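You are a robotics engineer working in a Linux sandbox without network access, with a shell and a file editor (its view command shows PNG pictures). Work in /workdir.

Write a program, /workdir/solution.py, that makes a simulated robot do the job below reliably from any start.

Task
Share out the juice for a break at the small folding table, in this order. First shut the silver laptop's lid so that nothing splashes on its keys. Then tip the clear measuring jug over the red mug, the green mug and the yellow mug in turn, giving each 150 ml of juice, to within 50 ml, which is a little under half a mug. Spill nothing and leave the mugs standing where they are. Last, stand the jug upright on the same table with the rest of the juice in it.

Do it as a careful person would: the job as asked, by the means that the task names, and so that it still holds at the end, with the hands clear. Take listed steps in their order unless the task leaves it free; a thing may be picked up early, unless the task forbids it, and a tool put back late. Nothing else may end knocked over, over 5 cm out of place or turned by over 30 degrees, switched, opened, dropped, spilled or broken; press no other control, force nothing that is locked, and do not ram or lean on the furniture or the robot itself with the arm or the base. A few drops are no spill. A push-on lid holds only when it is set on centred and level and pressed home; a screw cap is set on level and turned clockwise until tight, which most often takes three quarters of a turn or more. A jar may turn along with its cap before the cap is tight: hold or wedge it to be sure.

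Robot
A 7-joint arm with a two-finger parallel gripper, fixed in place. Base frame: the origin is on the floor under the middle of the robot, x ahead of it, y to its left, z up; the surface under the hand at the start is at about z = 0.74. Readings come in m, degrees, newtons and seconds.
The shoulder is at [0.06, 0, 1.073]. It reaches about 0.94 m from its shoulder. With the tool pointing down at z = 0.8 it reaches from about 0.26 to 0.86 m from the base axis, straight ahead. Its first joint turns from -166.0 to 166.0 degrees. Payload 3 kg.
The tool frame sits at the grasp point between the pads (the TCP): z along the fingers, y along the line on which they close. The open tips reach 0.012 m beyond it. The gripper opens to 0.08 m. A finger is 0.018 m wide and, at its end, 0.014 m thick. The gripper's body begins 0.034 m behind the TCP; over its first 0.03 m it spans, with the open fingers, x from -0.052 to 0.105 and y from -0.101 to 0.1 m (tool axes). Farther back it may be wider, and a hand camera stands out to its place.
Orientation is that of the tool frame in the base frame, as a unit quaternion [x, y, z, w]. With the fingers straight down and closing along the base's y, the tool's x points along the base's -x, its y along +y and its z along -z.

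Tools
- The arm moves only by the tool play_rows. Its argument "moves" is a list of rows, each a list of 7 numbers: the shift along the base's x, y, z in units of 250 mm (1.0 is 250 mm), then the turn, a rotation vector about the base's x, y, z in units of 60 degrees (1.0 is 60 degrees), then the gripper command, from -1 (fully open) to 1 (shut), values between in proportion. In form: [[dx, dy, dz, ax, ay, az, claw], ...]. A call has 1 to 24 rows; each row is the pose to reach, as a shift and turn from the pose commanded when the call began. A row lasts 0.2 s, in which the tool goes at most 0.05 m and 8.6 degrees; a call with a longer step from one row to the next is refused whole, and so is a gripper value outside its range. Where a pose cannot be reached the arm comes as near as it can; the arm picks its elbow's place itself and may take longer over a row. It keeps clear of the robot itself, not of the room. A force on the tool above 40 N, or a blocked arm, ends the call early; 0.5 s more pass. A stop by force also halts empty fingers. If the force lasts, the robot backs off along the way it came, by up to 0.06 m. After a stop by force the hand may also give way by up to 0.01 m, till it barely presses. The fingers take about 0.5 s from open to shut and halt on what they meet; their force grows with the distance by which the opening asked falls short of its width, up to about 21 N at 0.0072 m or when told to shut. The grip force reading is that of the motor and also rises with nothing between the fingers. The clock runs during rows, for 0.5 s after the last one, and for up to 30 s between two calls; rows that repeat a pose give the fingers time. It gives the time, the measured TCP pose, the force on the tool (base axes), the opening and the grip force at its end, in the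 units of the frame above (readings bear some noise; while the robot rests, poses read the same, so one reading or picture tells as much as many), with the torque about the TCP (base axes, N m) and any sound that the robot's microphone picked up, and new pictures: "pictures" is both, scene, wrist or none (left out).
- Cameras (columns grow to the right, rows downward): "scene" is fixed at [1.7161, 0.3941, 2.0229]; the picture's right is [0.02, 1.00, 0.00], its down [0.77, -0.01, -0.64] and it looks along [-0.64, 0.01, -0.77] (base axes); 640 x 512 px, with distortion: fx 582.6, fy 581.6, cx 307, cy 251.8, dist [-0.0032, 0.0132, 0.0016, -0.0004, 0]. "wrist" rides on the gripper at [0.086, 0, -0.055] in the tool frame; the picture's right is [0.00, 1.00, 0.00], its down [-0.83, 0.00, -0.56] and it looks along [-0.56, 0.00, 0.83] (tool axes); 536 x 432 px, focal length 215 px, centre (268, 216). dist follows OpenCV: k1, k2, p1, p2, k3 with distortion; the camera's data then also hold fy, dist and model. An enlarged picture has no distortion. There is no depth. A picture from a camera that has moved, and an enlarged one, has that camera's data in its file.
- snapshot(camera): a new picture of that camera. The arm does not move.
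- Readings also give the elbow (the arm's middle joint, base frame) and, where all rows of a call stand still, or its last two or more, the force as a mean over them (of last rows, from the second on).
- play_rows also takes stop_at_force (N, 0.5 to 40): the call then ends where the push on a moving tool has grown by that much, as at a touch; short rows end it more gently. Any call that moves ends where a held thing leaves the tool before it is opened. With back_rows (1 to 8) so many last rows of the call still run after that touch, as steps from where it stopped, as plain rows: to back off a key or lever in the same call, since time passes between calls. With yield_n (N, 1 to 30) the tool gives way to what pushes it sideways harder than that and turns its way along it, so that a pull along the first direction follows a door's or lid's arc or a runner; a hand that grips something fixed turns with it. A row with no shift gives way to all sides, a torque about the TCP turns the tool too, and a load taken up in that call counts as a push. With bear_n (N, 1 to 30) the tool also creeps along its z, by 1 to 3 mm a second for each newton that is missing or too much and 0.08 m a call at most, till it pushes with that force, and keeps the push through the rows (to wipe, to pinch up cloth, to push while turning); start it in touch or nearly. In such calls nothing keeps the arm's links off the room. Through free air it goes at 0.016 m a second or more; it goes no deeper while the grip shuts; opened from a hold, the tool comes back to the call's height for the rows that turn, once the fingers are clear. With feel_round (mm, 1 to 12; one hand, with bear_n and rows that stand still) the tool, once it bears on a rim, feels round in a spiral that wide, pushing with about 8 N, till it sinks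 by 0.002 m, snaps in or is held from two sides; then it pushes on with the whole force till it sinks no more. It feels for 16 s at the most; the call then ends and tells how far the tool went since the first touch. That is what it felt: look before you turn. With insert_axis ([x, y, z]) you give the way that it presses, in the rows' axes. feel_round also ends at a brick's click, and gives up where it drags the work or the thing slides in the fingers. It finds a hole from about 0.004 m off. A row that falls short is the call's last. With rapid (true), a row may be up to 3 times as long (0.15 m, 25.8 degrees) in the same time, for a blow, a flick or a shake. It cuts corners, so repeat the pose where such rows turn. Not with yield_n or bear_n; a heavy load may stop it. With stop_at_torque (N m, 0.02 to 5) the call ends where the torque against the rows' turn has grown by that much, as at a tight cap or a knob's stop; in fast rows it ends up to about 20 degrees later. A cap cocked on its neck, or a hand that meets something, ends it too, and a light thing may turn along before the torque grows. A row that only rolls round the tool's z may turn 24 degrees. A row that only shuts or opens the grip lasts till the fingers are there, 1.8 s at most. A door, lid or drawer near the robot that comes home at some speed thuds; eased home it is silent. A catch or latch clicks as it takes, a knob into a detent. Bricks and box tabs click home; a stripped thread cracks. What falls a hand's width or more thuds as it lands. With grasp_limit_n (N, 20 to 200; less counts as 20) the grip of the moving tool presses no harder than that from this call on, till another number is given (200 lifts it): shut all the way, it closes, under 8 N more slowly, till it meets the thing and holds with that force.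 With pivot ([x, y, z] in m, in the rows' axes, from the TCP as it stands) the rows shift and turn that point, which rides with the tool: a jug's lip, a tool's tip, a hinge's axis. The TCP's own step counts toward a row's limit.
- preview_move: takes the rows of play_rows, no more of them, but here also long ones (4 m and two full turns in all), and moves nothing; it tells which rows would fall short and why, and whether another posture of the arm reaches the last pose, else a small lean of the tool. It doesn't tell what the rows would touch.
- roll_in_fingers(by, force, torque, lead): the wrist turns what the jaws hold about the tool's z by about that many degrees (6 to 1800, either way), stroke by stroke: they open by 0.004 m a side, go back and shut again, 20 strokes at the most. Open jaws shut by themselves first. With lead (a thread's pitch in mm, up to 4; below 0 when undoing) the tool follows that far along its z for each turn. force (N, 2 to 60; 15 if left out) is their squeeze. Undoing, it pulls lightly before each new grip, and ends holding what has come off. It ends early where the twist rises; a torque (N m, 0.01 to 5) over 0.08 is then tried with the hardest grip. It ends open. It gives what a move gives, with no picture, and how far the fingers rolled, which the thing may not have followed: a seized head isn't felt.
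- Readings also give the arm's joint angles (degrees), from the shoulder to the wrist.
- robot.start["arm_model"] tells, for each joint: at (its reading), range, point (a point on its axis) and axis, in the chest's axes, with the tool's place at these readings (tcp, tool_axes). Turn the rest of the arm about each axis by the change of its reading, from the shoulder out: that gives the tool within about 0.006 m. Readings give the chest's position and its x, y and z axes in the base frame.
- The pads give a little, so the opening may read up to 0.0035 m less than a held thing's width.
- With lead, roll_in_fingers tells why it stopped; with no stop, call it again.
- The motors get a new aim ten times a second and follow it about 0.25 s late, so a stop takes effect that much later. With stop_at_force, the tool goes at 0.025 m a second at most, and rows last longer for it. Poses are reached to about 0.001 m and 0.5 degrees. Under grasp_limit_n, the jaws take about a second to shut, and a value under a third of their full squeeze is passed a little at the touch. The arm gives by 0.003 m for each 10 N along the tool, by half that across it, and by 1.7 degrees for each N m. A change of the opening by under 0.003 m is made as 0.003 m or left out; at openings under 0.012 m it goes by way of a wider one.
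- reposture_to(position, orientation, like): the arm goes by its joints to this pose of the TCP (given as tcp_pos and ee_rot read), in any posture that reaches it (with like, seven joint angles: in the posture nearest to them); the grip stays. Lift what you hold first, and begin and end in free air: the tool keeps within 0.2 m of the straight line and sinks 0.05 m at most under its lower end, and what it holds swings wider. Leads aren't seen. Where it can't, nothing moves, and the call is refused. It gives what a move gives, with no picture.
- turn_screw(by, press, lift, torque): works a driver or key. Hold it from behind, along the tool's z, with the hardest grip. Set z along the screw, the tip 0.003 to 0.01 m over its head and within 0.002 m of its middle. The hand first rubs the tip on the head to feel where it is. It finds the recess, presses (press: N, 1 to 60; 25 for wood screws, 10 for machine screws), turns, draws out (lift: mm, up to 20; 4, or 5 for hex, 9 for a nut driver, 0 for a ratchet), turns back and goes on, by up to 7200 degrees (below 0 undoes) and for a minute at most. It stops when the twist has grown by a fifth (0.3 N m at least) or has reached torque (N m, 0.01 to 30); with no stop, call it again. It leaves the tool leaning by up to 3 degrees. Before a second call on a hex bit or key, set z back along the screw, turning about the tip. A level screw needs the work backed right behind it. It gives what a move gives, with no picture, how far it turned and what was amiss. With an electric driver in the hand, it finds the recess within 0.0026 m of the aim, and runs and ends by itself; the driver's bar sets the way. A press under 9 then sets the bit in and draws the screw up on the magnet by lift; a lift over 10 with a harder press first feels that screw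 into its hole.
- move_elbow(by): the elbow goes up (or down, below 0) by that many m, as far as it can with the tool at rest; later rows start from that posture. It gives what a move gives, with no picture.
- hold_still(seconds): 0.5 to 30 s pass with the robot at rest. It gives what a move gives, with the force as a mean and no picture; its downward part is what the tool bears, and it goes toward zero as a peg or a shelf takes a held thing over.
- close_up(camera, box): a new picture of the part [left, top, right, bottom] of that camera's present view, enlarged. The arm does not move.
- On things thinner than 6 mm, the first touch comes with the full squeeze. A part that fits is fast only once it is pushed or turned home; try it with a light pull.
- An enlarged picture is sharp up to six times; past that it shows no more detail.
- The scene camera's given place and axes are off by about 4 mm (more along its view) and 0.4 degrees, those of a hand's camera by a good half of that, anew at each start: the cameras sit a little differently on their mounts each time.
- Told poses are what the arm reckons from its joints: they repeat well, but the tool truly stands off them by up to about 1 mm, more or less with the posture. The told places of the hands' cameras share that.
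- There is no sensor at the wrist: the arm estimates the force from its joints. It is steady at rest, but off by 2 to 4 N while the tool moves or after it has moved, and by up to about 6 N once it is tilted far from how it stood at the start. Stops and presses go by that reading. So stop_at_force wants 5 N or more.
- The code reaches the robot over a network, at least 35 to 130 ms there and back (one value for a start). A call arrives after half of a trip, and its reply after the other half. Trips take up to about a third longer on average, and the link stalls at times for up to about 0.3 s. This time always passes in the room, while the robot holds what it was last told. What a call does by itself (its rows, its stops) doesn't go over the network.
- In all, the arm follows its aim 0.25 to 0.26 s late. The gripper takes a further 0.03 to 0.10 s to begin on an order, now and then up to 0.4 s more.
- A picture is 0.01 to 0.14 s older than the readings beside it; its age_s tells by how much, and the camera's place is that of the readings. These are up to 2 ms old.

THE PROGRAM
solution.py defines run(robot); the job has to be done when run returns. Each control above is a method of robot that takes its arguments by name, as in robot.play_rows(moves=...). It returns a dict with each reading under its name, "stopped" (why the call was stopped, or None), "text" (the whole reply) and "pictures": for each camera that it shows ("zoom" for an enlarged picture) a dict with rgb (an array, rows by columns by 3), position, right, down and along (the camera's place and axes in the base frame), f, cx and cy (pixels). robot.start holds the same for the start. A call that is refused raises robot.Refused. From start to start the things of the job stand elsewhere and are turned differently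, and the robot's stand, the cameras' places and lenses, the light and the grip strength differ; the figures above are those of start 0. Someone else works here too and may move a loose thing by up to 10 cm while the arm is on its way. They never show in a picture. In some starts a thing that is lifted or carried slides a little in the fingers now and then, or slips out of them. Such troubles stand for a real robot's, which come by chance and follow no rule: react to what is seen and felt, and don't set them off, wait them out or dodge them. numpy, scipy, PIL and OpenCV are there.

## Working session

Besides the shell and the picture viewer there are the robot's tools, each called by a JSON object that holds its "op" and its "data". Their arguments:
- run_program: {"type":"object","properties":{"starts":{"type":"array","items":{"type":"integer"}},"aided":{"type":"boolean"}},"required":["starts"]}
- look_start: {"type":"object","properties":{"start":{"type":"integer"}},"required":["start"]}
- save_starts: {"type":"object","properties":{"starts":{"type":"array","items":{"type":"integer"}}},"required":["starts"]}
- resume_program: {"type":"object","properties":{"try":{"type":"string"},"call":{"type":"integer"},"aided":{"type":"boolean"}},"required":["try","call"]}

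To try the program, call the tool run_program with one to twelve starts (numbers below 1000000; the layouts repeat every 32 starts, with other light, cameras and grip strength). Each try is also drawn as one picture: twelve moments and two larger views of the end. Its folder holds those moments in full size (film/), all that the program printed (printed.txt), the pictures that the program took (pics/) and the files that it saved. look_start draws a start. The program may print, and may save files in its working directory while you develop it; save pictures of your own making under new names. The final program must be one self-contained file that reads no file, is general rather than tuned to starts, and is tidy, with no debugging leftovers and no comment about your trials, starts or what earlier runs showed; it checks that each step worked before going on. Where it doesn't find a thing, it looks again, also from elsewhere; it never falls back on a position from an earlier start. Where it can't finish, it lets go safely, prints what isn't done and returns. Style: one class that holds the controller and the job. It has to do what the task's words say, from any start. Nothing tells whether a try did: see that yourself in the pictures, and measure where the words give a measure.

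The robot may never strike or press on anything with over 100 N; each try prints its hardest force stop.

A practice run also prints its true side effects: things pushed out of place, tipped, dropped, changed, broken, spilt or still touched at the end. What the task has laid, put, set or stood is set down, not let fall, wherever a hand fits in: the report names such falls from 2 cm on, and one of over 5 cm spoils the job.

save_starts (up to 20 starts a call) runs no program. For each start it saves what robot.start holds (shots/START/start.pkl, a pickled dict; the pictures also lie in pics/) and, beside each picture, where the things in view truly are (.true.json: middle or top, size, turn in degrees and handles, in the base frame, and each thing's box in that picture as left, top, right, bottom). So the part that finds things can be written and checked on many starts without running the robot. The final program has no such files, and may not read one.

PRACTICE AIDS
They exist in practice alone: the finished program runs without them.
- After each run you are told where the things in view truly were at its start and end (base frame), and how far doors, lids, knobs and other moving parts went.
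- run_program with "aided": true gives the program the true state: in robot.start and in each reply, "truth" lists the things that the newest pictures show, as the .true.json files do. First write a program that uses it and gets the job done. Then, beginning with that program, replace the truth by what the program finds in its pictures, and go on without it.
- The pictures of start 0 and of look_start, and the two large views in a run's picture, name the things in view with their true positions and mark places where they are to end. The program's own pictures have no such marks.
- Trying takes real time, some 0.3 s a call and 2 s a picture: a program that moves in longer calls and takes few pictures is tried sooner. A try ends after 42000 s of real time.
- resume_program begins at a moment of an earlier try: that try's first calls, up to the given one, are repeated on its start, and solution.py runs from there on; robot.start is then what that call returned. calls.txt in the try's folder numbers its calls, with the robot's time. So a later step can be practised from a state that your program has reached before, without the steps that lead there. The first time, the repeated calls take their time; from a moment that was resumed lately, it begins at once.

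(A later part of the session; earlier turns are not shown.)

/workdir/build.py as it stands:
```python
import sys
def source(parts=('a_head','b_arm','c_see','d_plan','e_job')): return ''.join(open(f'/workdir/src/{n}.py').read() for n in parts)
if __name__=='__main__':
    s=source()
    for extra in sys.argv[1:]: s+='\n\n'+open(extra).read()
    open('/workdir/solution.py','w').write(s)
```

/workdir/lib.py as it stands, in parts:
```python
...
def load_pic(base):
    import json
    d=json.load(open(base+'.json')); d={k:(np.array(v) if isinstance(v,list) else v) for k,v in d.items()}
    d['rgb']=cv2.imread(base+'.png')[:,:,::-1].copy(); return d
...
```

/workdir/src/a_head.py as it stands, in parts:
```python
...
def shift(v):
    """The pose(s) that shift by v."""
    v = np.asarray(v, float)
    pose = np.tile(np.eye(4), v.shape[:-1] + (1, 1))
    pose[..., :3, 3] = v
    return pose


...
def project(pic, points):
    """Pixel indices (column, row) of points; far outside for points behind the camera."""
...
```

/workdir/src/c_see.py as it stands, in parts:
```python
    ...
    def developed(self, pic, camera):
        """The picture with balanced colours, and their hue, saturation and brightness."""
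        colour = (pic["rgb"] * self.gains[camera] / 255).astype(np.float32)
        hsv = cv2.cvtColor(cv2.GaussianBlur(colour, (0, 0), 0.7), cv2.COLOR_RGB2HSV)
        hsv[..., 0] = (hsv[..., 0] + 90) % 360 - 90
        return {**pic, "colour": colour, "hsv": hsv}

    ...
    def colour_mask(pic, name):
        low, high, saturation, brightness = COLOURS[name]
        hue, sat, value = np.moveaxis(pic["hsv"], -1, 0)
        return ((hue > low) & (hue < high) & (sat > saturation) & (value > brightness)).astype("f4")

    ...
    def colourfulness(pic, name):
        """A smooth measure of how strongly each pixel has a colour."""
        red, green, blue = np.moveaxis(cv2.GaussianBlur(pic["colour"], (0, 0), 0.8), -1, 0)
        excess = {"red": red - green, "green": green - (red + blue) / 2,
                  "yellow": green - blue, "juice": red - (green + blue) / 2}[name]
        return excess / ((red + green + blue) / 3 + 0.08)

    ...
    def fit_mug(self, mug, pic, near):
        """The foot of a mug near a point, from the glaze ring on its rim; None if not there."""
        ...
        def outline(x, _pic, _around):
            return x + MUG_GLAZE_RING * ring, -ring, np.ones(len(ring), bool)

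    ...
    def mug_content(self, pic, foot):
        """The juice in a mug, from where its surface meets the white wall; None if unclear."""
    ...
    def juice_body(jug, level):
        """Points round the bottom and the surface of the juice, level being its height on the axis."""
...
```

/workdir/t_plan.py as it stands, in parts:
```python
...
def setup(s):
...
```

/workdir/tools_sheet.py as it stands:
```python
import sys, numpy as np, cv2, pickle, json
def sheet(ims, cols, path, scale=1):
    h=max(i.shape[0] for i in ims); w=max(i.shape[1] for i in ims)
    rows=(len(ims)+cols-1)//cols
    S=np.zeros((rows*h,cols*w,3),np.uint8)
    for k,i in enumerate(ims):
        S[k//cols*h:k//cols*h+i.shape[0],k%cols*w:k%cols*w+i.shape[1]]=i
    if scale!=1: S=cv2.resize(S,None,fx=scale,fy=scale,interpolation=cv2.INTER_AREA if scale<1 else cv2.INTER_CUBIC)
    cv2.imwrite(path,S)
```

```bash
cd /workdir; cat runs/010_start0/log.txt | cut -c1-260
```

```text
real start Wed Dec 30 13:25:25 2026
[2 3.3] go_to_best(arr(84, 1, 4, 4), arr(84,)) -> 12 (0.0s)
[4 3.3] refine_laptops(arr(200, 4), (pic, pic), ((2, 0.0060, 30), (1, 0.0020, 1))) -> ([0.7963, 0.584, 4.6445, 0.6649], 0.8038) ERR [-11.7, -4.0] yaw 0.2 angle 38.1/37.5 (3.8s)
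[6 15.6] go_to_best(arr(84, 1, 4, 4), arr(84,)) -> 12 (0.0s)
[7 15.6] fit_mug(red, pic, [0.5241, 0.5359, 0.74]) -> [0.5283, 0.5357, 0.7472] (0.1s)
[7 15.6] mug_content(pic, [0.5283, 0.5357, 0.7472]) -> 0.0000 (0.0s)
[7 15.6] measure_mug(red, [0.5241, 0.5359, 0.74]) -> True ERR red [0.2, -0.2, 7.2] handle 1.0 (0.2s)
[9 18.7] go_to_best(arr(84, 1, 4, 4), arr(84,)) -> 12 (0.0s)
[10 18.7] fit_mug(green, pic, [0.5481, 0.2319, 0.74]) -> [0.5509, 0.2357, 0.7475] (0.1s)
[10 18.7] mug_content(pic, [0.5509, 0.2357, 0.7475]) -> 0.0000 (0.0s)
[10 18.7] measure_mug(green, [0.5481, 0.2319, 0.74]) -> True ERR green [0.9, 1.0, 7.5] handle - (0.2s)
[12 21.2] go_to_best(arr(84, 1, 4, 4), arr(84,)) -> 12 (0.0s)
[13 21.2] fit_mug(yellow, pic, [0.3721, 0.3599, 0.74]) -> [0.3894, 0.3609, 0.7479] (0.1s)
[13 21.2] mug_content(pic, [0.3894, 0.3609, 0.7479]) -> 0.0000 (0.0s)
[13 21.2] measure_mug(yellow, [0.3721, 0.3599, 0.74]) -> True ERR yellow [-2.6, -0.5, 7.9] handle -1.0 (0.2s)
[13 21.2] survey() -> None table 0.7475 ERR jug [-3.6, -2.6, 0.0] handle - (10.2s)
[15 24.3] go_to_best(arr(84, 1, 4, 4), arr(84,)) -> 40 (0.0s)
[18 27.4] go_to_best(arr(84, 1, 4, 4), arr(84,)) -> 48 (0.0s)
[19 27.4] refine_laptops(arr(80, 4), (pic, pic), ((3, 0.0080, 20), (1, 0.0020, 5), (0, 0.0007, 1))) -> ([0.8101, 0.5856, 4.601, 0.6331], 0.6198) ERR [2.1, -2.4] yaw -2.2 angle 36.3/37.5 (5.3s)
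[21 34.9] go_to_best(arr(210, 9, 4, 4), arr(210,)) -> 142 (0.0s)
[31 50.7] go_to_best(arr(84, 1, 4, 4), arr(84,)) -> 40 (0.0s)
[34 52.9] go_to_best(arr(84, 1, 4, 4), arr(84,)) -> 40 (0.0s)
[35 52.9] refine_laptops(arr(80, 4), (pic, pic), ((3, 0.0080, 20), (1, 0.0020, 5), (0, 0.0007, 1))) -> ([0.8086, 0.5896, 4.6704, -0.0758], 0.6841) ERR [0.6, 1.6] yaw 1.6 angle -4.3/-0.0 (5.1s)
[35 52.9] shut_laptop() -> None (10.7s)
[37 62.9] go_to_best(arr(84, 1, 4, 4), arr(84,)) -> 8 (0.0s)
[38 62.9] fit_juice(fn, [0.2761, 0.5759, 0.06], [0.01, 0.01, 0.01], (pic), (0.0060, 0.0030)) -> ([0.2747, 0.5766, 0.06], 0.4300) (0.0s)
[38 62.9] fit_standing_jug((pic), [0.2641, 0.5719, 0.74], None) -> ([0.2747, 0.5766, 0.7475], 0.0600) (0.1s)
[40 64.9] go_to_best(arr(84, 1, 4, 4), arr(84,)) -> 12 (0.0s)
[41 64.9] fit_juice(fn, [0.2667, 0.5926, 0.044], [0.01, 0.01, 0.01], (pic), (0.0060, 0.0030)) -> ([0.2609, 0.5922, 0.0381], 0.3500) (0.0s)
[41 64.9] fit_standing_jug((pic), [0.2747, 0.5766, 0.7475], None) -> None (0.1s)
[44 67.1] go_to_best(arr(84, 1, 4, 4), arr(84,)) -> 12 (0.0s)
[45 67.1] fit_standing_jug((pic), [0.2047, 0.6186, 0.7475], None) -> None (0.0s)
[48 69.0] go_to_best(arr(84, 1, 4, 4), arr(84,)) -> 13 (0.0s)
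[49 69.0] fit_juice(fn, [0.3027, 0.5646, 0.012], [0.01, 0.01, 0.01], (pic), (0.0060, 0.0030)) -> ([0.2994, 0.5661, 0.0195], 0.2600) (0.0s)
[49 69.0] fit_standing_jug((pic), [0.2787, 0.5966, 0.7475], None) -> None (0.0s)
[52 72.4] go_to_best(arr(84, 1, 4, 4), arr(84,)) -> 60 (0.0s)
[53 72.4] fit_juice(fn, [0.2887, 0.5826, 0.076], [0.01, 0.01, 0.01], (pic), (0.0060, 0.0030)) -> ([0.2901, 0.5791, 0.0699], 0.1600) (0.0s)
[53 72.4] fit_standing_jug((pic), [0.3207, 0.6066, 0.7475], None) -> None (0.1s)
[56 76.9] go_to_best(arr(84, 1, 4, 4), arr(84,)) -> 16 (0.0s)
[57 76.9] fit_juice(fn, [0.2747, 0.5686, 0.076], [0.01, 0.01, 0.01], (pic), (0.0060, 0.0030)) -> ([0.2717, 0.5716, 0.0733], 0.5000) (0.0s)
[57 76.9] fit_standing_jug((pic), [0.3067, 0.5366, 0.7475], None) -> ([0.2717, 0.5716, 0.7475], 0.0733) (0.1s)
[57 76.9] measure_jug([0.2641, 0.5719, 0.74]) -> False ERR jug [-3.6, -2.6, 0.0] handle - juice None (0.8s)
[59 79.9] go_to_best(arr(84, 1, 4, 4), arr(84,)) -> 12 (0.0s)
[63 83.3] go_to_best(arr(84, 1, 4, 4), arr(84,)) -> 8 (0.0s)
[64 83.3] fit_juice(fn, [0.2748, 0.5763, 0.06], [0.01, 0.01, 0.01], (pic), (0.0060, 0.0030)) -> ([0.2729, 0.5755, 0.0629], 0.5400) (0.0s)
[64 83.3] fit_standing_jug((pic), [0.2668, 0.5763, 0.7475], None) -> ([0.2729, 0.5755, 0.7475], 0.0629) (0.1s)
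[66 85.3] go_to_best(arr(84, 1, 4, 4), arr(84,)) -> 12 (0.0s)
[67 85.3] fit_juice(fn, [0.2649, 0.5915, 0.044], [0.01, 0.01, 0.01], (pic), (0.0060, 0.0030)) -> ([0.2605, 0.5926, 0.0372], 0.3200) (0.0s)
[67 85.3] fit_standing_jug((pic), [0.2729, 0.5755, 0.7475], None) -> None (0.0s)
[70 87.3] go_to_best(arr(84, 1, 4, 4), arr(84,)) -> 12 (0.0s)
[71 87.3] fit_standing_jug((pic), [0.2109, 0.6175, 0.7475], None) -> None (0.0s)
[74 89.2] go_to_best(arr(84, 1, 4, 4), arr(84,)) -> 14 (0.0s)
[75 89.2] fit_juice(fn, [0.2929, 0.5795, 0.036], [0.01, 0.01, 0.01], (pic), (0.0060, 0.0030)) -> ([0.2824, 0.5766, 0.0574], 0.2100) (0.0s)
[75 89.2] fit_standing_jug((pic), [0.3169, 0.6115, 0.7475], None) -> None (0.1s)
[78 93.3] go_to_best(arr(84, 1, 4, 4), arr(84,)) -> 0 (0.0s)
[79 93.3] fit_standing_jug((pic), [0.2229, 0.6295, 0.7475], None) -> None (0.0s)
[82 98.6] go_to_best(arr(84, 1, 4, 4), arr(84,)) -> 16 (0.0s)
[83 98.6] fit_juice(fn, [0.2689, 0.5755, 0.068], [0.01, 0.01, 0.01], (pic), (0.0060, 0.0030)) -> ([0.2702, 0.5733, 0.0721], 0.6100) (0.0s)
[83 98.6] fit_standing_jug((pic), [0.2889, 0.5675, 0.7475], None) -> ([0.2702, 0.5733, 0.7475], 0.0721) (0.0s)
[83 98.6] measure_jug([0.2668, 0.5763, 0.7475]) -> False ERR jug [-3.6, -2.6, 0.0] handle - juice None (0.8s)
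[83 98.6] go_to_best(arr(84, 1, 4, 4), arr(84,)) -> None (0.0s)
[83 98.6] go_to_best(arr(84, 1, 4, 4), arr(84,)) -> None (0.0s)
[83 98.6] go_to_best(arr(84, 1, 4, 4), arr(84,)) -> None (0.0s)
[83 98.6] go_to_best(arr(84, 1, 4, 4), arr(84,)) -> None (0.0s)
[83 98.6] go_to_best(arr(84, 1, 4, 4), arr(84,)) -> None (0.0s)
[83 98.6] go_to_best(arr(84, 1, 4, 4), arr(84,)) -> None (0.0s)
[83 98.6] measure_jug([0.0348, 0.9683, 0.7475]) -> False ERR jug [-3.6, -2.6, 0.0] handle - juice None (0.1s)
[85 103.6] go_to_best(arr(84, 1, 4, 4), arr(84,)) -> 12 (0.0s)
[86 103.6] fit_standing_jug((pic), [0.4668, -0.0237, 0.7475], None) -> None (0.0s)
[89 107.4] go_to_best(arr(84, 1, 4, 4), arr(84,)) -> 48 (0.0s)
[90 107.4] fit_juice(fn, [0.6248, 0.1143, 0.036], [0.01, 0.01, 0.01], (pic), (0.0060, 0.0030)) -> ([0.6283, 0.1163, 0.0235], 0.2400) (0.0s)
[90 107.4] fit_standing_jug((pic), [0.6128, 0.1223, 0.7475], None) -> None (0.0s)
[93 110.5] go_to_best(arr(84, 1, 4, 4), arr(84,)) -> 12 (0.0s)
[94 110.5] fit_standing_jug((pic), [0.5028, 0.1563, 0.7475], None) -> None (0.0s)
[97 112.1] go_to_best(arr(84, 1, 4, 4), arr(84,)) -> 14 (0.0s)
[98 112.1] fit_standing_jug((pic), [0.3688, 0.1983, 0.7475], None) -> None (0.0s)
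[101 114.4] go_to_best(arr(84, 1, 4, 4), arr(84,)) -> 8 (0.0s)
[102 114.4] fit_standing_jug((pic), [0.2828, 0.1123, 0.7475], None) -> None (0.0s)
[103 114.4] go_to_best(arr(84, 1, 4, 4), arr(84,)) -> None (0.0s)
[103 114.4] measure_jug([0.4668, -0.0237, 0.7475]) -> False ERR jug [-3.6, -2.6, 0.0] handle - juice None (0.6s)
[105 117.8] go_to_best(arr(84, 1, 4, 4), arr(84,)) -> 12 (0.0s)
[109 120.3] go_to_best(arr(84, 1, 4, 4), arr(84,)) -> 8 (0.0s)
[110 120.3] fit_juice(fn, [0.2748, 0.5763, 0.06], [0.01, 0.01, 0.01], (pic), (0.0060, 0.0030)) -> ([0.2768, 0.5779, 0.0566], 0.4200) (0.0s)
[110 120.3] fit_standing_jug((pic), [0.2668, 0.5763, 0.7475], None) -> ([0.2768, 0.5779, 0.7475], 0.0566) (0.1s)
[112 122.3] go_to_best(arr(84, 1, 4, 4), arr(84,)) -> 12 (0.0s)
[113 122.3] fit_juice(fn, [0.2648, 0.5899, 0.044], [0.01, 0.01, 0.01], (pic), (0.0060, 0.0030)) -> ([0.2592, 0.5917, 0.0379], 0.3400) (0.0s)
[113 122.3] fit_standing_jug((pic), [0.2768, 0.5779, 0.7475], None) -> None (0.0s)
[116 124.4] go_to_best(arr(84, 1, 4, 4), arr(84,)) -> 40 (0.0s)
[117 124.4] fit_standing_jug((pic), [0.2068, 0.6199, 0.7475], None) -> None (0.0s)
[120 126.0] go_to_best(arr(84, 1, 4, 4), arr(84,)) -> 14 (0.0s)
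[121 126.0] fit_juice(fn, [0.2688, 0.5739, 0.076], [0.01, 0.01, 0.01], (pic), (0.0060, 0.0030)) -> ([0.2692, 0.5748, 0.0667], 0.8100) (0.0s)
[121 126.0] fit_standing_jug((pic), [0.2808, 0.5979, 0.7475], None) -> ([0.2692, 0.5748, 0.7475], 0.0667) (0.0s)
[123 129.4] go_to_best(arr(84, 1, 4, 4), arr(84,)) -> 60 (0.0s)
[124 129.4] fit_juice(fn, [0.2812, 0.5748, 0.06], [0.01, 0.01, 0.01], (pic), (0.0060, 0.0030)) -> ([0.2825, 0.5737, 0.0523], 0.4300) (0.0s)
[124 129.4] fit_standing_jug((pic), [0.2692, 0.5748, 0.7475], None) -> ([0.2825, 0.5737, 0.7475], 0.0523) (0.0s)
[124 129.4] fit_juice(fn, [0.2665, 0.5737, 0.076], [0.01, 0.01, 0.01], (pic, pic), (0.0060, 0.0030)) -> ([0.2693, 0.5748, 0.0671], 0.4850) (0.0s)
[124 129.4] fit_standing_jug((pic, pic), [0.2825, 0.5737, 0.7475], None) -> ([0.2693, 0.5748, 0.7475], 0.0671) (0.1s)
[124 129.4] fit_jug_handle((pic, pic), [0.2693, 0.5748, 0.7475]) -> ([0.268, 0.5755, 0.7475], 4.7333, 0.1001) (3.2s)
[124 129.4] measure_jug([0.2668, 0.5763, 0.7475]) -> True ERR jug [0.3, 1.0, 7.5] handle 0.2 juice 514.2987554192754 (3.8s)
[126 138.1] go_to_best(arr(6, 4, 4, 4), [6.5031, 9.0063, 8.9215, 5.928, 8.3621, 8.3207]) -> 3 (0.0s)
[127 138.1] fit_juice(fn, [0.272, 0.5755, 0.0671], [0.01, 0.01, 0.01], (pic), (0.0060, 0.0030)) -> ([0.2715, 0.5733, 0.0669], 0.5000) (0.0s)
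[127 138.1] fit_standing_jug((pic), [0.268, 0.5755, 0.7475], 0.0671) -> ([0.2715, 0.5733, 0.7475], 0.0669) (0.0s)
[127 138.1] jug_is_there() -> True (0.1s)
[129 139.4] fit_juice(fn, [0.272, 0.5715, 0.0671], [0.01, 0.01, 0.01], (pic), (0.0060, 0.0030)) -> ([0.2708, 0.5729, 0.0673], 0.5300) (0.0s)
[129 139.4] fit_standing_jug((pic), [0.268, 0.5755, 0.7475], 0.0671) -> ([0.2708, 0.5729, 0.7475], 0.0673) (0.0s)
[129 139.4] jug_is_there() -> True (0.0s)
[131 144.0] grip(1.0000) -> None w 0.0481 F [-0.9, 0.9, 1.9] (0.0s)
[132 144.0] fit_juice(fn, (0, 0, 0, 0, 0, 0.0670), [0.03, 0.03, 0.003, 0.002, 0.001, 0.004], (pic), (0.0120, 0.0060, 0.0030)) -> ([0.0818, -0.01, -0.0001, -0.0, 0.0003, 0.0667], 0.6100) (0.1s)
[132 144.0] see_hold(arr(4, 4)) -> arr(4, 4) tcp_in_jug [80.3, -0.6, 114.2] up_in_jug [0.57, 4.68] centre_err [4.1, 0.6, 6.5] true tilt 0 yawerr 0.2 (0.1s)
[134 147.9] fit_juice(fn, (0, 0, 0, 0, 0, 0.0670), [0.03, 0.03, 0.003, 0.002, 0.001, 0.004], (pic), (0.0120, 0.0060, 0.0030)) -> ([0.0309, 0.0879, 0.0, -0.0293, 0.0039, 0.0863], 0.6200) (0.1s)
[134 147.9] see_hold(arr(4, 4)) -> arr(4, 4) tcp_in_jug [77.7, -3.3, 143.5] up_in_jug [-1.04, 1.66] centre_err [4.8, 1.9, -15.3] true tilt 4 yawerr 0.0 (0.1s)
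[134 147.9] pick_up_jug() -> None (10.0s)
[136 152.1] go_to_best(arr(96, 1, 4, 4), arr(96,)) -> 30 (0.0s)
[137 152.1] fit_mug(red, pic, [0.5283, 0.5357, 0.7475]) -> [0.5323, 0.5366, 0.7485] (0.1s)
[137 152.1] mug_content(pic, [0.5323, 0.5366, 0.7485]) -> 0.0000 (0.0s)
[137 152.1] measure_mug(red, [0.5283, 0.5357, 0.7475]) -> True ERR red [4.2, 0.6, 8.5] handle - (0.2s)
[138 152.1] fit_juice(fn, (0, 0, 0, 0, 0, 0.0670), [0.03, 0.03, 0.003, 0.002, 0.001, 0.004], (pic), (0.0120, 0.0060, 0.0030)) -> ([0.0542, 0.0925, -0.0, -0.0453, 0.0024, 0.1196], 0.4400) (0.1s)
[138 152.1] see_hold(arr(4, 4)) -> arr(4, 4) tcp_in_jug [73.5, -3.2, 188.7] up_in_jug [-5.39, 2.9] centre_err [14.7, -1.0, -54.4] true tilt 5 yawerr 0.3 (0.1s)
[140 157.9] go_to_best(arr(120, 16, 4, 4), arr(120,)) -> 9 (0.0s)
[142 164.0] pour(red, 150.0000) -> None (0.3s)
[144 167.0] go_to_best(arr(96, 1, 4, 4), arr(96,)) -> 0 (0.0s)
[145 167.0] fit_mug(red, pic, [0.5323, 0.5366, 0.7475]) -> [0.5274, 0.5348, 0.7524] (0.1s)
[145 167.0] mug_content(pic, [0.5274, 0.5348, 0.7524]) -> 0.0000 (0.0s)
[145 167.0] measure_mug(red, [0.5323, 0.5366, 0.7485]) -> True ERR red [-0.7, -1.1, 12.4] handle -2.0 (0.2s)
[145 167.0] serve(red) -> None (0.9s)
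[147 171.2] go_to_best(arr(96, 1, 4, 4), arr(96,)) -> 40 (0.0s)
[148 171.2] fit_mug(green, pic, [0.5509, 0.2357, 0.7475]) -> [0.5503, 0.237, 0.7524] (0.1s)
[148 171.2] mug_content(pic, [0.5503, 0.237, 0.7524]) -> 0.0000 (0.0s)
[148 171.2] measure_mug(green, [0.5509, 0.2357, 0.7475]) -> True ERR green [0.2, 2.3, 12.4] handle - (0.2s)
[149 171.2] fit_juice(fn, (0, 0, 0, 0, 0, 0.0670), [0.03, 0.03, 0.003, 0.002, 0.001, 0.004], (pic), (0.0120, 0.0060, 0.0030)) -> ([-0.0034, -0.0281, 0.0, 0.0, -0.0024, 0.0959], 0.2100) (0.1s)
[149 171.2] see_hold(arr(4, 4)) -> None None (0.1s)
[151 174.0] go_to_best(arr(120, 16, 4, 4), arr(120,)) -> 6 (0.0s)
[153 179.9] pour(green, 150.0000) -> None (0.3s)
[155 181.5] go_to_best(arr(96, 1, 4, 4), arr(96,)) -> 34 (0.0s)
[156 181.5] fit_mug(green, pic, [0.5503, 0.237, 0.7475]) -> [0.5522, 0.2377, 0.7537] (0.1s)
[156 181.5] mug_content(pic, [0.5522, 0.2377, 0.7537]) -> 0.0000 (0.0s)
[156 181.5] measure_mug(green, [0.5503, 0.237, 0.7524]) -> True ERR green [2.2, 3.0, 13.7] handle - (0.2s)
[156 181.5] serve(green) -> None (0.8s)
[158 184.6] go_to_best(arr(96, 1, 4, 4), arr(96,)) -> 34 (0.0s)
[159 184.6] fit_mug(yellow, pic, [0.3894, 0.3609, 0.7475]) -> [0.3924, 0.3636, 0.7534] (0.1s)
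[159 184.6] mug_content(pic, [0.3924, 0.3636, 0.7534]) -> 0.0000 (0.0s)
[159 184.6] measure_mug(yellow, [0.3894, 0.3609, 0.7475]) -> True ERR yellow [0.4, 2.2, 13.4] handle -1.0 (0.2s)
[160 184.6] fit_juice(fn, (0, 0, 0, 0, 0, 0.0670), [0.03, 0.03, 0.003, 0.002, 0.001, 0.004], (pic), (0.0120, 0.0060, 0.0030)) -> ([0.0579, -0.0549, -0.0001, -0.0269, 0.0009, 0.123], 0.2800) (0.1s)
[160 184.6] see_hold(arr(4, 4)) -> None None (0.1s)
[162 186.6] go_to_best(arr(120, 16, 4, 4), arr(120,)) -> 6 (0.0s)
[164 192.9] pour(yellow, 150.0000) -> None (0.3s)
[166 195.2] go_to_best(arr(96, 1, 4, 4), arr(96,)) -> 32 (0.0s)
[167 195.2] fit_mug(yellow, pic, [0.3924, 0.3636, 0.7475]) -> [0.3932, 0.3634, 0.7531] (0.1s)
[167 195.2] mug_content(pic, [0.3932, 0.3634, 0.7531]) -> 0.0000 (0.0s)
[167 195.2] measure_mug(yellow, [0.3924, 0.3636, 0.7534]) -> True ERR yellow [1.2, 2.0, 13.1] handle -1.0 (0.2s)
[167 195.2] serve(yellow) -> None (0.8s)
[169 199.2] go_to_best(arr(48, 3, 4, 4), arr(48,)) -> 20 (0.0s)
[172 205.6] grip(-0.8500) -> None w 0.0736 F [-1.3, 1.1, -0.7] (0.0s)
[173 208.1] stand_jug() -> None ERR jug [-4.5, 36.4, 7.5] handle -3.0 (0.1s)
real 918.9423725605011 Wed Dec 30 13:40:44 2026
```

View /workdir/runs/010_start0/film.png

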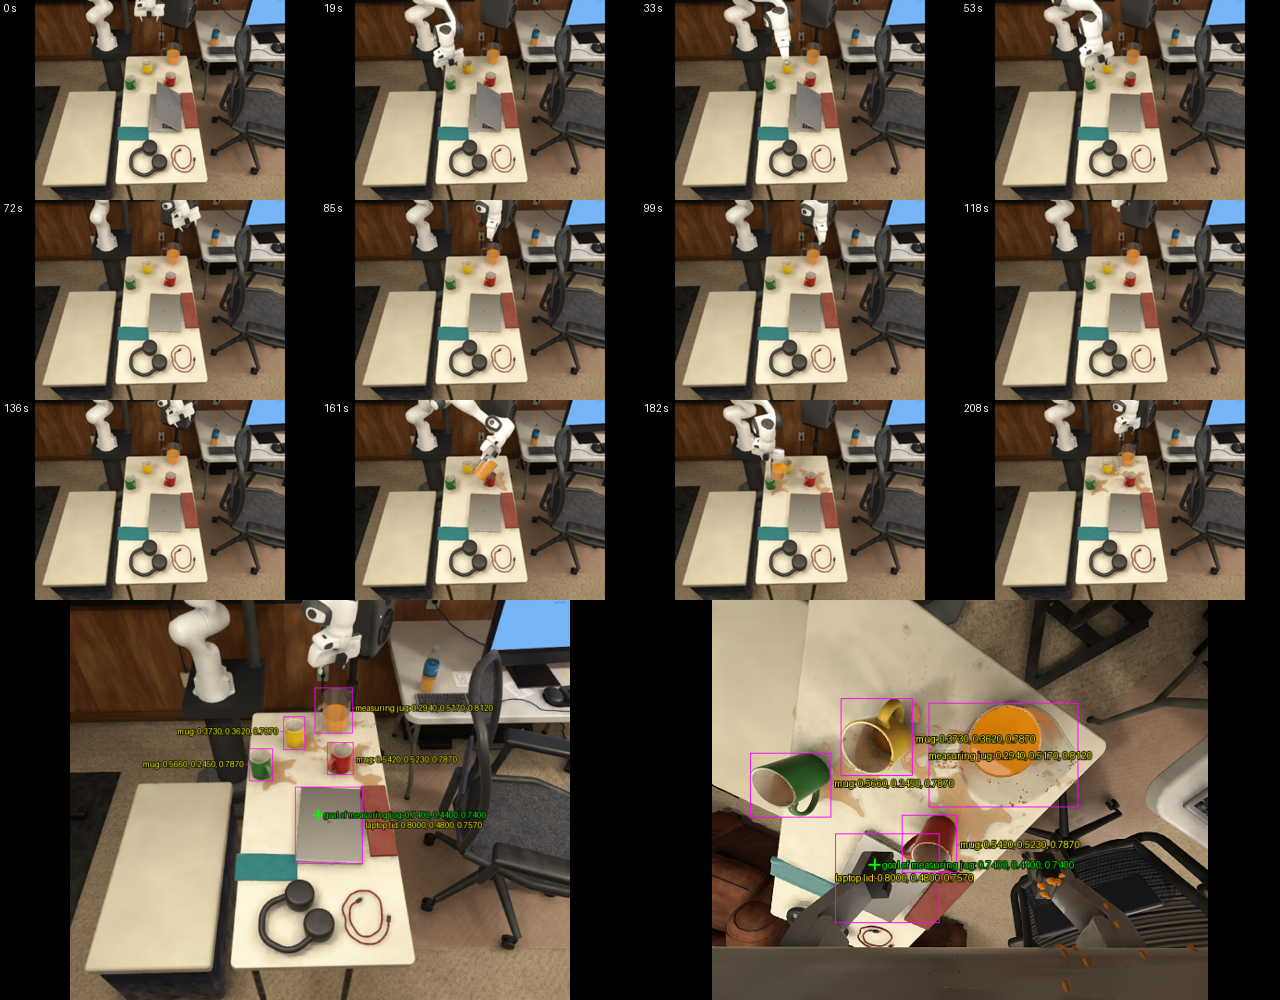

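```bash
cd /workdir; sed -i 's/return x + MUG_GLAZE_RING \* ring, -ring, np.ones/return x + MUG_GLAZE_RING * ring, ring, np.ones/' src/c_see.py
cat > t4.py <<'EOF'
from t_plan import *
from lib import load_pic
from tools_sheet import sheet
import glob
def pic(J,run,n):
    b=glob.glob(f'runs/{run}/pics/{n:03d}_*.png')[0][:-4]
    return J.developed(load_pic(b),'scene' if b.endswith('scene') else 'wrist')
def bgr(p): return np.clip(p['colour'][...,::-1]*255,0,255).astype('u1').copy()
def dots(im,px,c=(255,0,0)):
    for u,v in px.reshape(-1,2):
        if abs(u)<2000 and abs(v)<2000: cv2.circle(im,(int(round(u)),int(round(v))),0,c,-1)
    return im
if __name__=='__main__':
    J=setup(0); ims=[]
    for n in (38,41,57,129,134,138):
        p=pic(J,'010_start0',n); im=bgr(p)
        if n<130: dots(im,project(p,J.juice_body(shift(J.places['jug']),.08)))
        m=J.colour_mask(p,'juice'); c=np.clip(J.colourfulness(p,'juice'),0,1)
        ims+=[im,(np.dstack([c,c,np.maximum(c,m)])*255).astype('u1')]
    sheet(ims,4,'v/a.png',.85)
EOF
python t4.py
```

```text
Traceback (most recent call last):
  File "/workdir/t4.py", line 16, in <module>
    p=pic(J,'010_start0',n); im=bgr(p)
  File "/workdir/t4.py", line 6, in pic
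    b=glob.glob(f'runs/{run}/pics/{n:03d}_*.png')[0][:-4]
      ~~~~~~~~~~~~~~~~~~~~~~~~~~~~~~~~~~~~~~~~~~~^^^
IndexError: list index out of range
```

View /workdir/v/a.png

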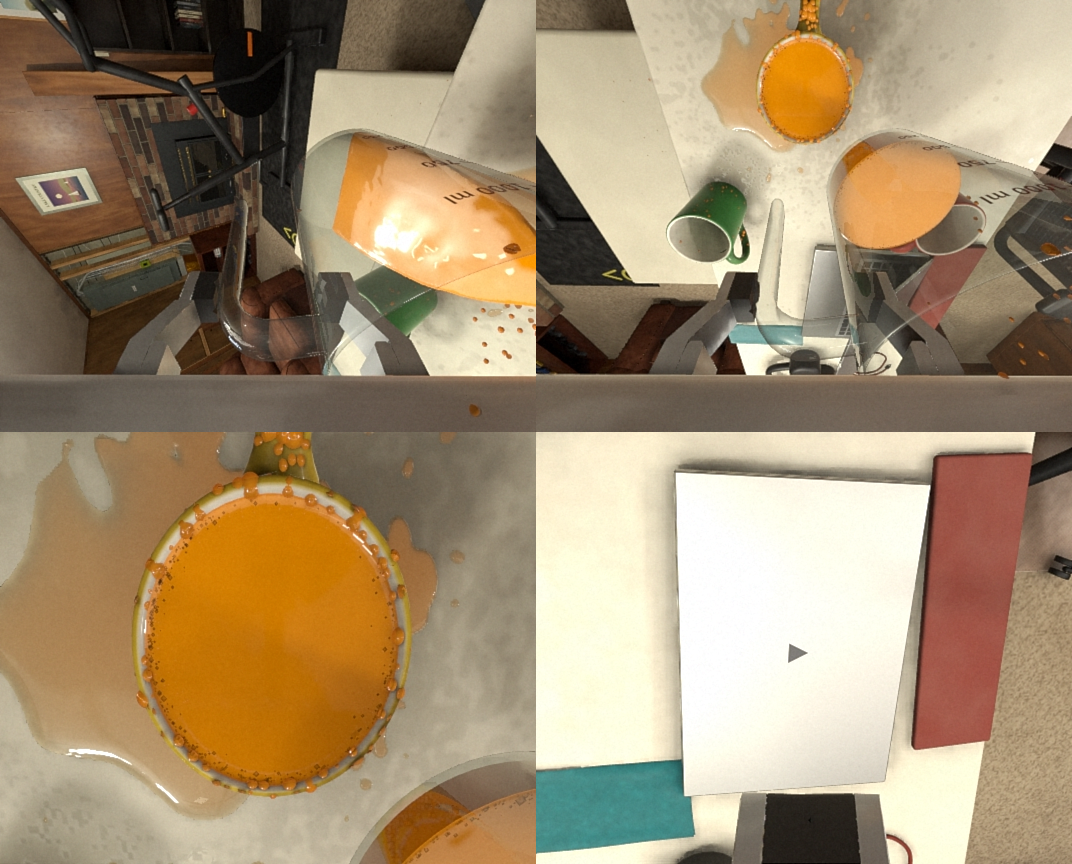

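```bash
cd /workdir; ls runs/010_start0/pics/*.png | xargs -n1 basename | tr '\n' ' '; head -12 runs/010_start0/calls.txt | cut -c1-200; cat runs/010_start0/pics/*_zoom.json | head -30
```

```text
000_scene.png 000_wrist.png 003_wrist.png 004_scene.png 008_zoom.png 012_zoom.png 015_zoom.png 019_wrist.png 022_wrist.png 038_wrist.png 042_wrist.png 046_zoom.png 050_zoom.png 051_wrist.png 054_zoom.png 055_wrist.png 058_zoom.png 059_wrist.png 063_zoom.png 064_wrist.png 067_zoom.png 071_wrist.png 072_scene.png 075_zoom.png 079_zoom.png 080_wrist.png 083_zoom.png 084_wrist.png 087_zoom.png 088_wrist.png 092_zoom.png 093_wrist.png 097_zoom.png 100_zoom.png 101_wrist.png 105_zoom.png 106_wrist.png 110_zoom.png 111_wrist.png 114_zoom.png 115_wrist.png 118_zoom.png 119_wrist.png 123_wrist.png 124_scene.png 127_zoom.png 130_zoom.png 131_wrist.png 135_zoom.png 136_wrist.png 139_zoom.png 142_zoom.png 146_wrist.png 148_wrist.png 152_wrist.png 154_wrist.png 158_zoom.png 159_wrist.png 167_zoom.png 171_zoom.png 172_wrist.png 180_zoom.png 183_zoom.png 184_wrist.png 192_zoom.png 1 1.2 s preview_move
2 3.3 s play_rows
3 3.4 s snapshot
4 3.5 s snapshot
5 12.1 s preview_move
6 15.6 s play_rows
7 15.7 s close_up
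8 15.9 s preview_move
9 18.7 s play_rows
10 18.8 s close_up
11 19.0 s preview_move
12 21.2 s play_rows
{"position": [0.4988, 0.5047, 1.0399], "right": [-0.7582, 0.6521, 0.0029], "down": [0.5399, 0.6253, 0.5636], "along": [0.3657, 0.4289, -0.826], "f": 668.0, "cx": 260.2, "cy": 562.5, "age_s": 0.046}{"position": [0.5117, 0.2138, 1.0396], "right": [-0.4277, 0.9039, 0.0005], "down": [0.7442, 0.3519, 0.5678], "along": [0.5131, 0.2432, -0.8232], "f": 549.4, "cx": 289.7, "cy": 516.4, "age_s": 0.044}{"position": [0.3462, 0.3289, 1.0395], "right": [-0.7555, 0.6552, -0.0014], "down": [0.5411, 0.6252, 0.5625], "along": [0.3695, 0.4242, -0.8268], "f": 663.2, "cx": 258.7, "cy": 558.5, "age_s": 0.05}{"position": [0.1619, 0.5221, 1.0994], "right": [-0.6476, 0.762, 0.0019], "down": [0.6281, 0.5323, 0.5676], "along": [0.4314, 0.3688, -0.8233], "f": 640.3, "cx": 364.8, "cy": 408.2, "age_s": 0.017}{"position": [0.3227, 0.4729, 1.1078], "right": [-0.9366, 0.3506, 0.002], "down": [0.2915, 0.7755, 0.56], "along": [0.1948, 0.5251, -0.8285], "f": 455.1, "cx": 119.8, "cy": 421.4, "age_s": 0.047}{"position": [0.1694, 0.4618, 1.107], "right": [-0.9745, 0.2242, -0.0044], "down": [0.1823, 0.804, 0.566], "along": [0.1305, 0.5507, -0.8245], "f": 576.7, "cx": 257.3, "cy": 305.9, "age_s": 0.017}{"position": [0.2631, 0.5497, 1.1079], "right": [-0.9398, 0.3419, -0.0011], "down": [0.2829, 0.7796, 0.5587], "along": [0.1919, 0.5248, -0.8293], "f": 450.7, "cx": 250.2, "cy": 453.0, "age_s": 0.02}{"position": [0.1944, 0.639, 1.108], "right": [-0.1498, 0.924, 0.3519], "down": [0.7161, -0.144, 0.683], "along": [0.6817, 0.3542, -0.6401], "f": 435.9, "cx": 543.5, "cy": 438.1, "age_s": 0.018}{"position": [0.4178, 0.4638, 1.1074], "right": [-0.9954, -0.0952, 0.0011], "down": [-0.0781, 0.8235, 0.562], "along": [-0.0543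, 0.5593, -0.8272], "f": 427.9, "cx": 118.7, "cy": 412.1, "age_s": 0.024}{"position": [0.165, 0.5279, 1.1079], "right": [-0.6464, 0.763, 0.002], "down": [0.6312, 0.5333, 0.5633], "along": [0.4287, 0.3653, -0.8263], "f": 640.3, "cx": 369.3, "cy": 408.2, "age_s": 0.03}{"position": [0.3215, 0.4718, 1.1078], "right": [-0.9373, 0.3487, 0.0025], "down": [0.2894, 0.774, 0.5633], "along": [0.1944, 0.5287, -0.8263], "f": 455.1, "cx": 119.8, "cy": 423.5, "age_s": 0.047}{"position": [0.1727, 0.4616, 1.1077], "right": [-0.9709, 0.2396, -0.005], "down": [0.1958, 0.8052, 0.5596], "along": [0.1382, 0.5424, -0.8287], "f": 583.9, "cx": 255.8, "cy": 301.6, "age_s": 0.037}{"position": [0.2799, 0.5182, 1.1078], "right": [-0.9231, 0.3845, -0.0014], "down": [0.3175, 0.7642, 0.5616], "along": [0.217, 0.5179, -0.8274], "f": 504.6, "cx": 249.2, "cy": 399.1, "age_s": 0.043}{"position": [0.0924, 0.6421, 1.1086], "right": [0.2534, 0.9674, 0.0014], "down": [0.8004, -0.2104, 0.5615], "along": [0.5434, -0.1411, -0.8275], "f": 539.8, "cx": 220.3, "cy": 356.7, "age_s": 0.047}{"position": [0.4032, 0.4995, 1.1081], "right": [-0.9904, -0.1383, -0.0001], "down": [-0.1143, 0.8183, 0.5634], "along": [-0.0778, 0.558, -0.8262], "f": 431.8, "cx": 118.3, "cy": 413.9, "age_s": 0.045}{"position": [0.392, 0.0598, 1.1077], "right": [0.0579, 0.9983, 0.0056], "down": [0.8242, -0.0509, 0.564], "along": [0.5633, -0.0281, -0.8257], "f": 420.1, "cx": 390.2, "cy": 414.4, "age_s": 0.03}{"position": [0.5532, 0.0262, 1.1082], "right": [-0.9355, 0.3053, -0.1781], "down": [0.1282, 0.7629, 0.6337], "along": [0.3293, 0.57, -0.7528], "f": 464.2, "cx": 203.2, "cy": 432.0, "age_s": 0.043}{"position": [0.3522, 0.1025, 1.1074], "right": [-0.3348, 0.9423, 0.0019], "down": [0.7765, 0.2748, 0.5671], "along": [0.5338, 0.1913, -0.8237], "f":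 595.2, "cx": 288.8, "cy": 304.6, "age_s": 0.028}{"position": [0.2855, 0.1432, 1.1075], "right": [-0.5426, 0.84, -0.0015], "down": [0.6932, 0.4488, 0.5641], "along": [0.4745, 0.305, -0.8257], "f": 559.3, "cx": 300.5, "cy": 411.2, "age_s": 0.032}{"position": [0.2066, 0.2187, 1.1072], "right": [0.0556, 0.9985, -0.0019], "down": [0.8232, -0.0448, 0.5659], "along": [0.565, -0.0329, -0.8244], "f": 425.9, "cx": 422.6, "cy": 414.2, "age_s": 0.045}{"position": [0.1651, 0.5272, 1.1082], "right": [-0.6504, 0.7597, 0.0004], "down": [0.6297, 0.5387, 0.5598], "along": [0.425, 0.3644, -0.8287], "f": 649.3, "cx": 366.2, "cy": 404.8, "age_s": 0.049}{"position": [0.325, 0.4743, 1.1079], "right": [-0.9372, 0.3488, -0.0025], "down": [0.2877, 0.7772, 0.5596], "along": [0.1972, 0.5237, -0.8288], "f": 455.1, "cx": 117.6, "cy": 421.4, "age_s": 0.022}{"position": [0.1709, 0.4629, 1.108], "right": [-0.9736, 0.2286, -0.0047], "down": [0.155, 0.6749, 0.7214], "along": [0.168, 0.7016, -0.6925], "f": 521.6, "cx": 254.7, "cy": 427.1, "age_s": 0.045}{"position": [0.2469, 0.5035, 1.108], "right": [-0.9378, 0.3474, 0.0017], "down": [0.2884, 0.7759, 0.5611], "along": [0.1936, 0.5266, -0.8277], "f": 496.5, "cx": 254.1, "cy": 399.7, "age_s": 0.029}{"position": [0.1407, 0.6007, 1.108], "right": [-0.2007, 0.9137, 0.3533], "down": [0.7234, -0.105, 0.6824], "along": [0.6606, 0.3926, -0.6399], "f": 431.8, "cx": 538.5, "cy": 434.0, "age_s": 0.027}{"position": [0.5287, 0.5776, 1.0681], "right": [0.7046, 0.7096, -0.0145], "down": [0.6053, -0.5901, 0.5342], "along": [0.3704, -0.3852, -0.8452], "f": 754.8, "cx": 364.6, "cy": 614.6, "age_s": 0.046}{"position": [0.5029, 0.5063, 1.117], "right": [-0.9939, 0.0038, -0.11], "down": [-0.0508, 0.8708, 0.489], "along": [0.0977, 0.4915, -0.8653], "f": 649.3, "cx": 258.9, "cy":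 540.8, "age_s": 0.028}{"position": [0.5104, 0.2458, 1.1174], "right": [-0.5047, 0.856, -0.1119], "down": [0.7246, 0.4905, 0.4842], "along": [0.4694, 0.1632, -0.8678], "f": 767.3, "cx": 266.2, "cy": 585.5, "age_s": 0.041}{"position": [0.5294, 0.2735, 1.1177], "right": [0.2479, 0.9621, -0.1131], "down": [0.8592, -0.1644, 0.4846], "along": [0.4476, -0.2173, -0.8674], "f": 677.7, "cx": 245.9, "cy": 545.5, "age_s": 0.037}{"position": [0.3685, 0.3971, 1.1177], "right": [0.2498, 0.9617, -0.1122], "down": [0.8586, -0.1664, 0.4848], "along": [0.4477, -0.2174, -0.8674], "f": 677.7, "cx": 245.9, "cy": 545.5, "age_s": 0.049}{"position": [0.3814, 0.4039, 1.1179], "right": [0.4889, 0.8656, -0.1085], "down": [0.7842, -0.3816, 0.4892], "along": [0.3821, -0.3242, -0.8654], "f": 748.8, "cx": 240.1, "cy": 578.3, "age_s": 0.035}
```

```bash
cd /workdir; python - <<'EOF'
s=open('t4.py').read()
s=s.replace("""    b=glob.glob(f'runs/{run}/pics/{n:03d}_*.png')[0][:-4]
""","""    calls=[int(l.split()[0]) for l in open(f'runs/{run}/calls.txt') if l.split()[-1] in('snapshot','close_up')]
    b=sorted(f for f in glob.glob(f'runs/{run}/pics/*.png') if '/000_' not in f)[calls.index(n)][:-4]
""")
open('t4.py','w').write(s)
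EOF
python t4.py
```

```text
(no output)
```

View /workdir/v/a.png

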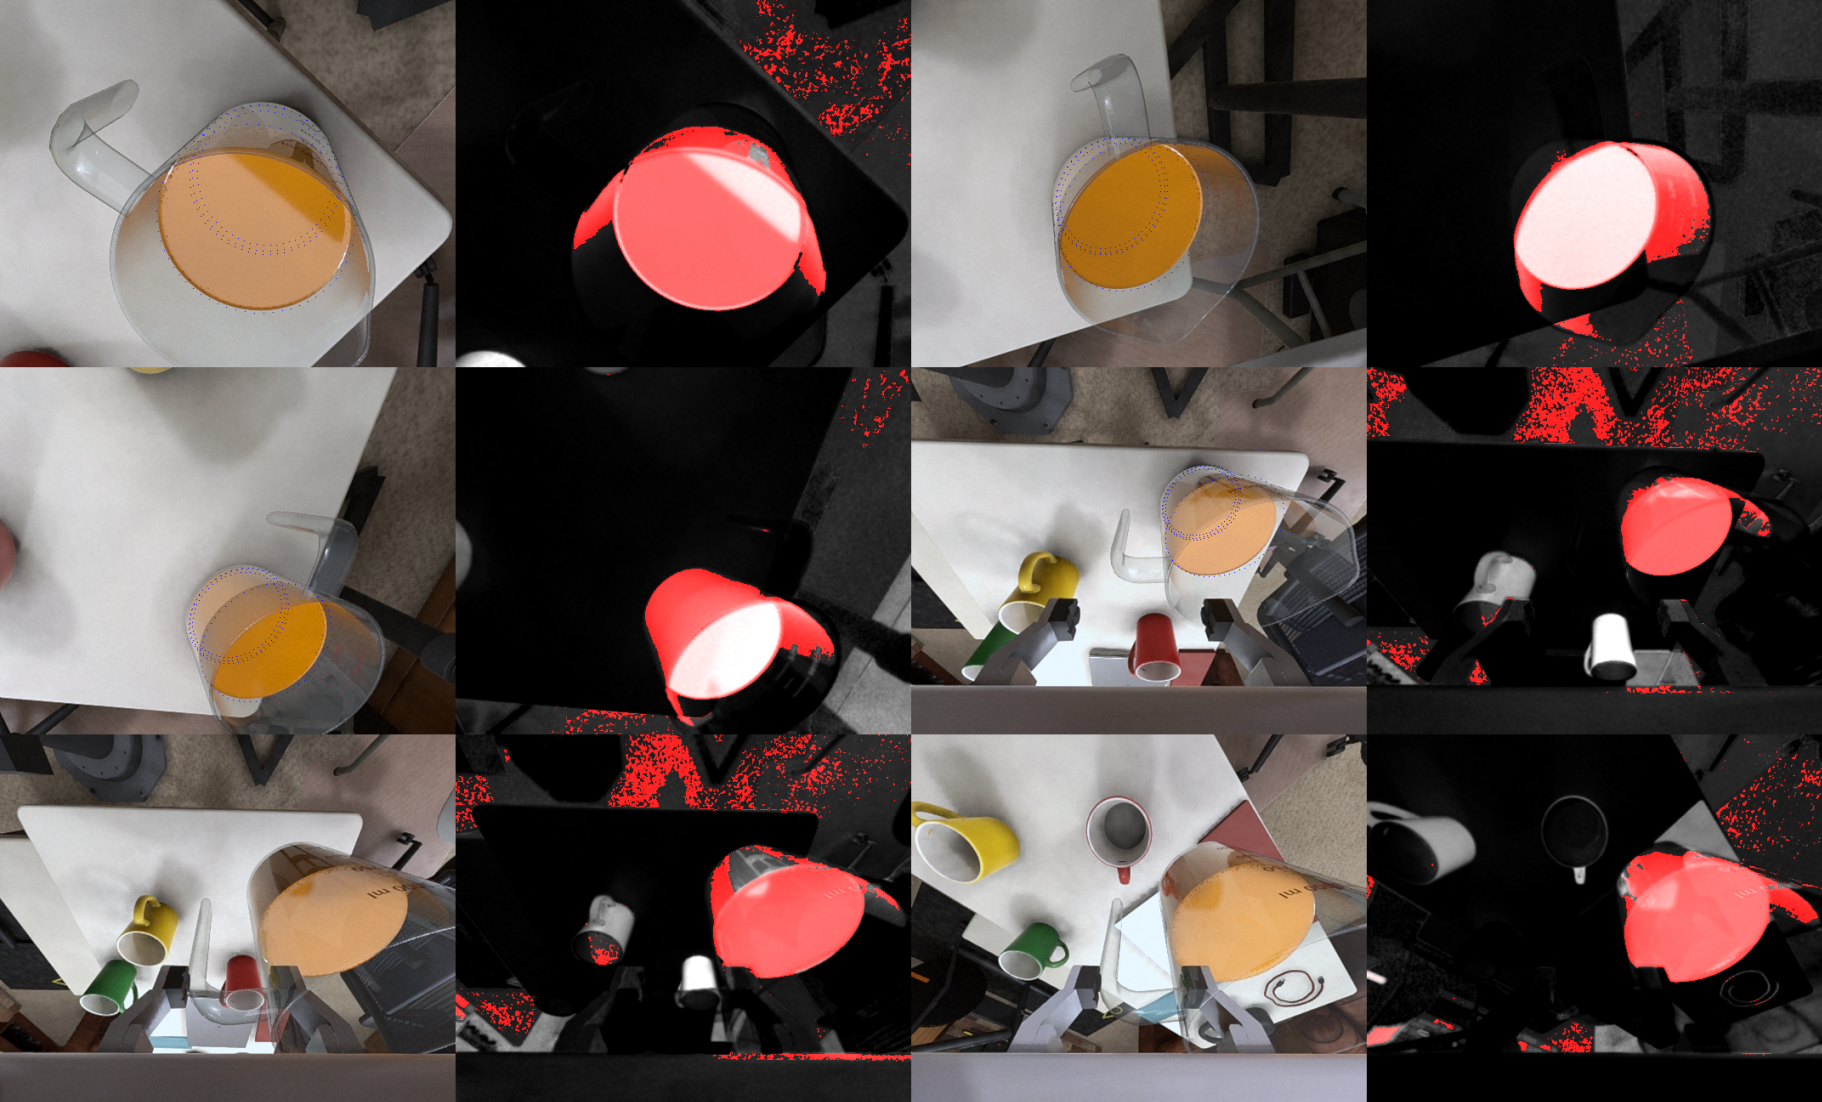

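```bash
cd /workdir; cat > t5.py <<'EOF'
from t4 import *
J=setup(0); ims=[]
for n in (132,134,149,160):
    p=pic(J,'010_start0',n); ims.append(cv2.resize(bgr(p)[100:390,170:536],None,fx=2.4,fy=2.4,interpolation=cv2.INTER_CUBIC))
sheet(ims,2,'v/a.png')
for n,m in((7,'red'),(10,'green'),(13,'yellow'),(137,'red'),(148,'green'),(159,'yellow'),(145,'red'),(156,'green'),(167,'yellow')):
    p=pic(J,'010_start0',n); f=J.fit_mug(m,p,J.places[m]); print(m,((f-J.places[m])*1e3).round(1), J.mug_content(p,f))
EOF
python t5.py
```

```text
red [1.2 0.8 1.9] 0.0
green [2.1 1.7 2. ] 0.0
yellow [-0.9  0.8  1.3] 0.0
red [ 4.3 -0.7  2.6] 0.0
green [1.6 2.1 4.2] 0.0
yellow [1.5 0.8 2.9] 0.0
red [ 0.  -0.2  4.3] 0.0
green [3.1 1.9 4.1] 0.0
yellow [1.8 0.4 3.3] 0.0
```

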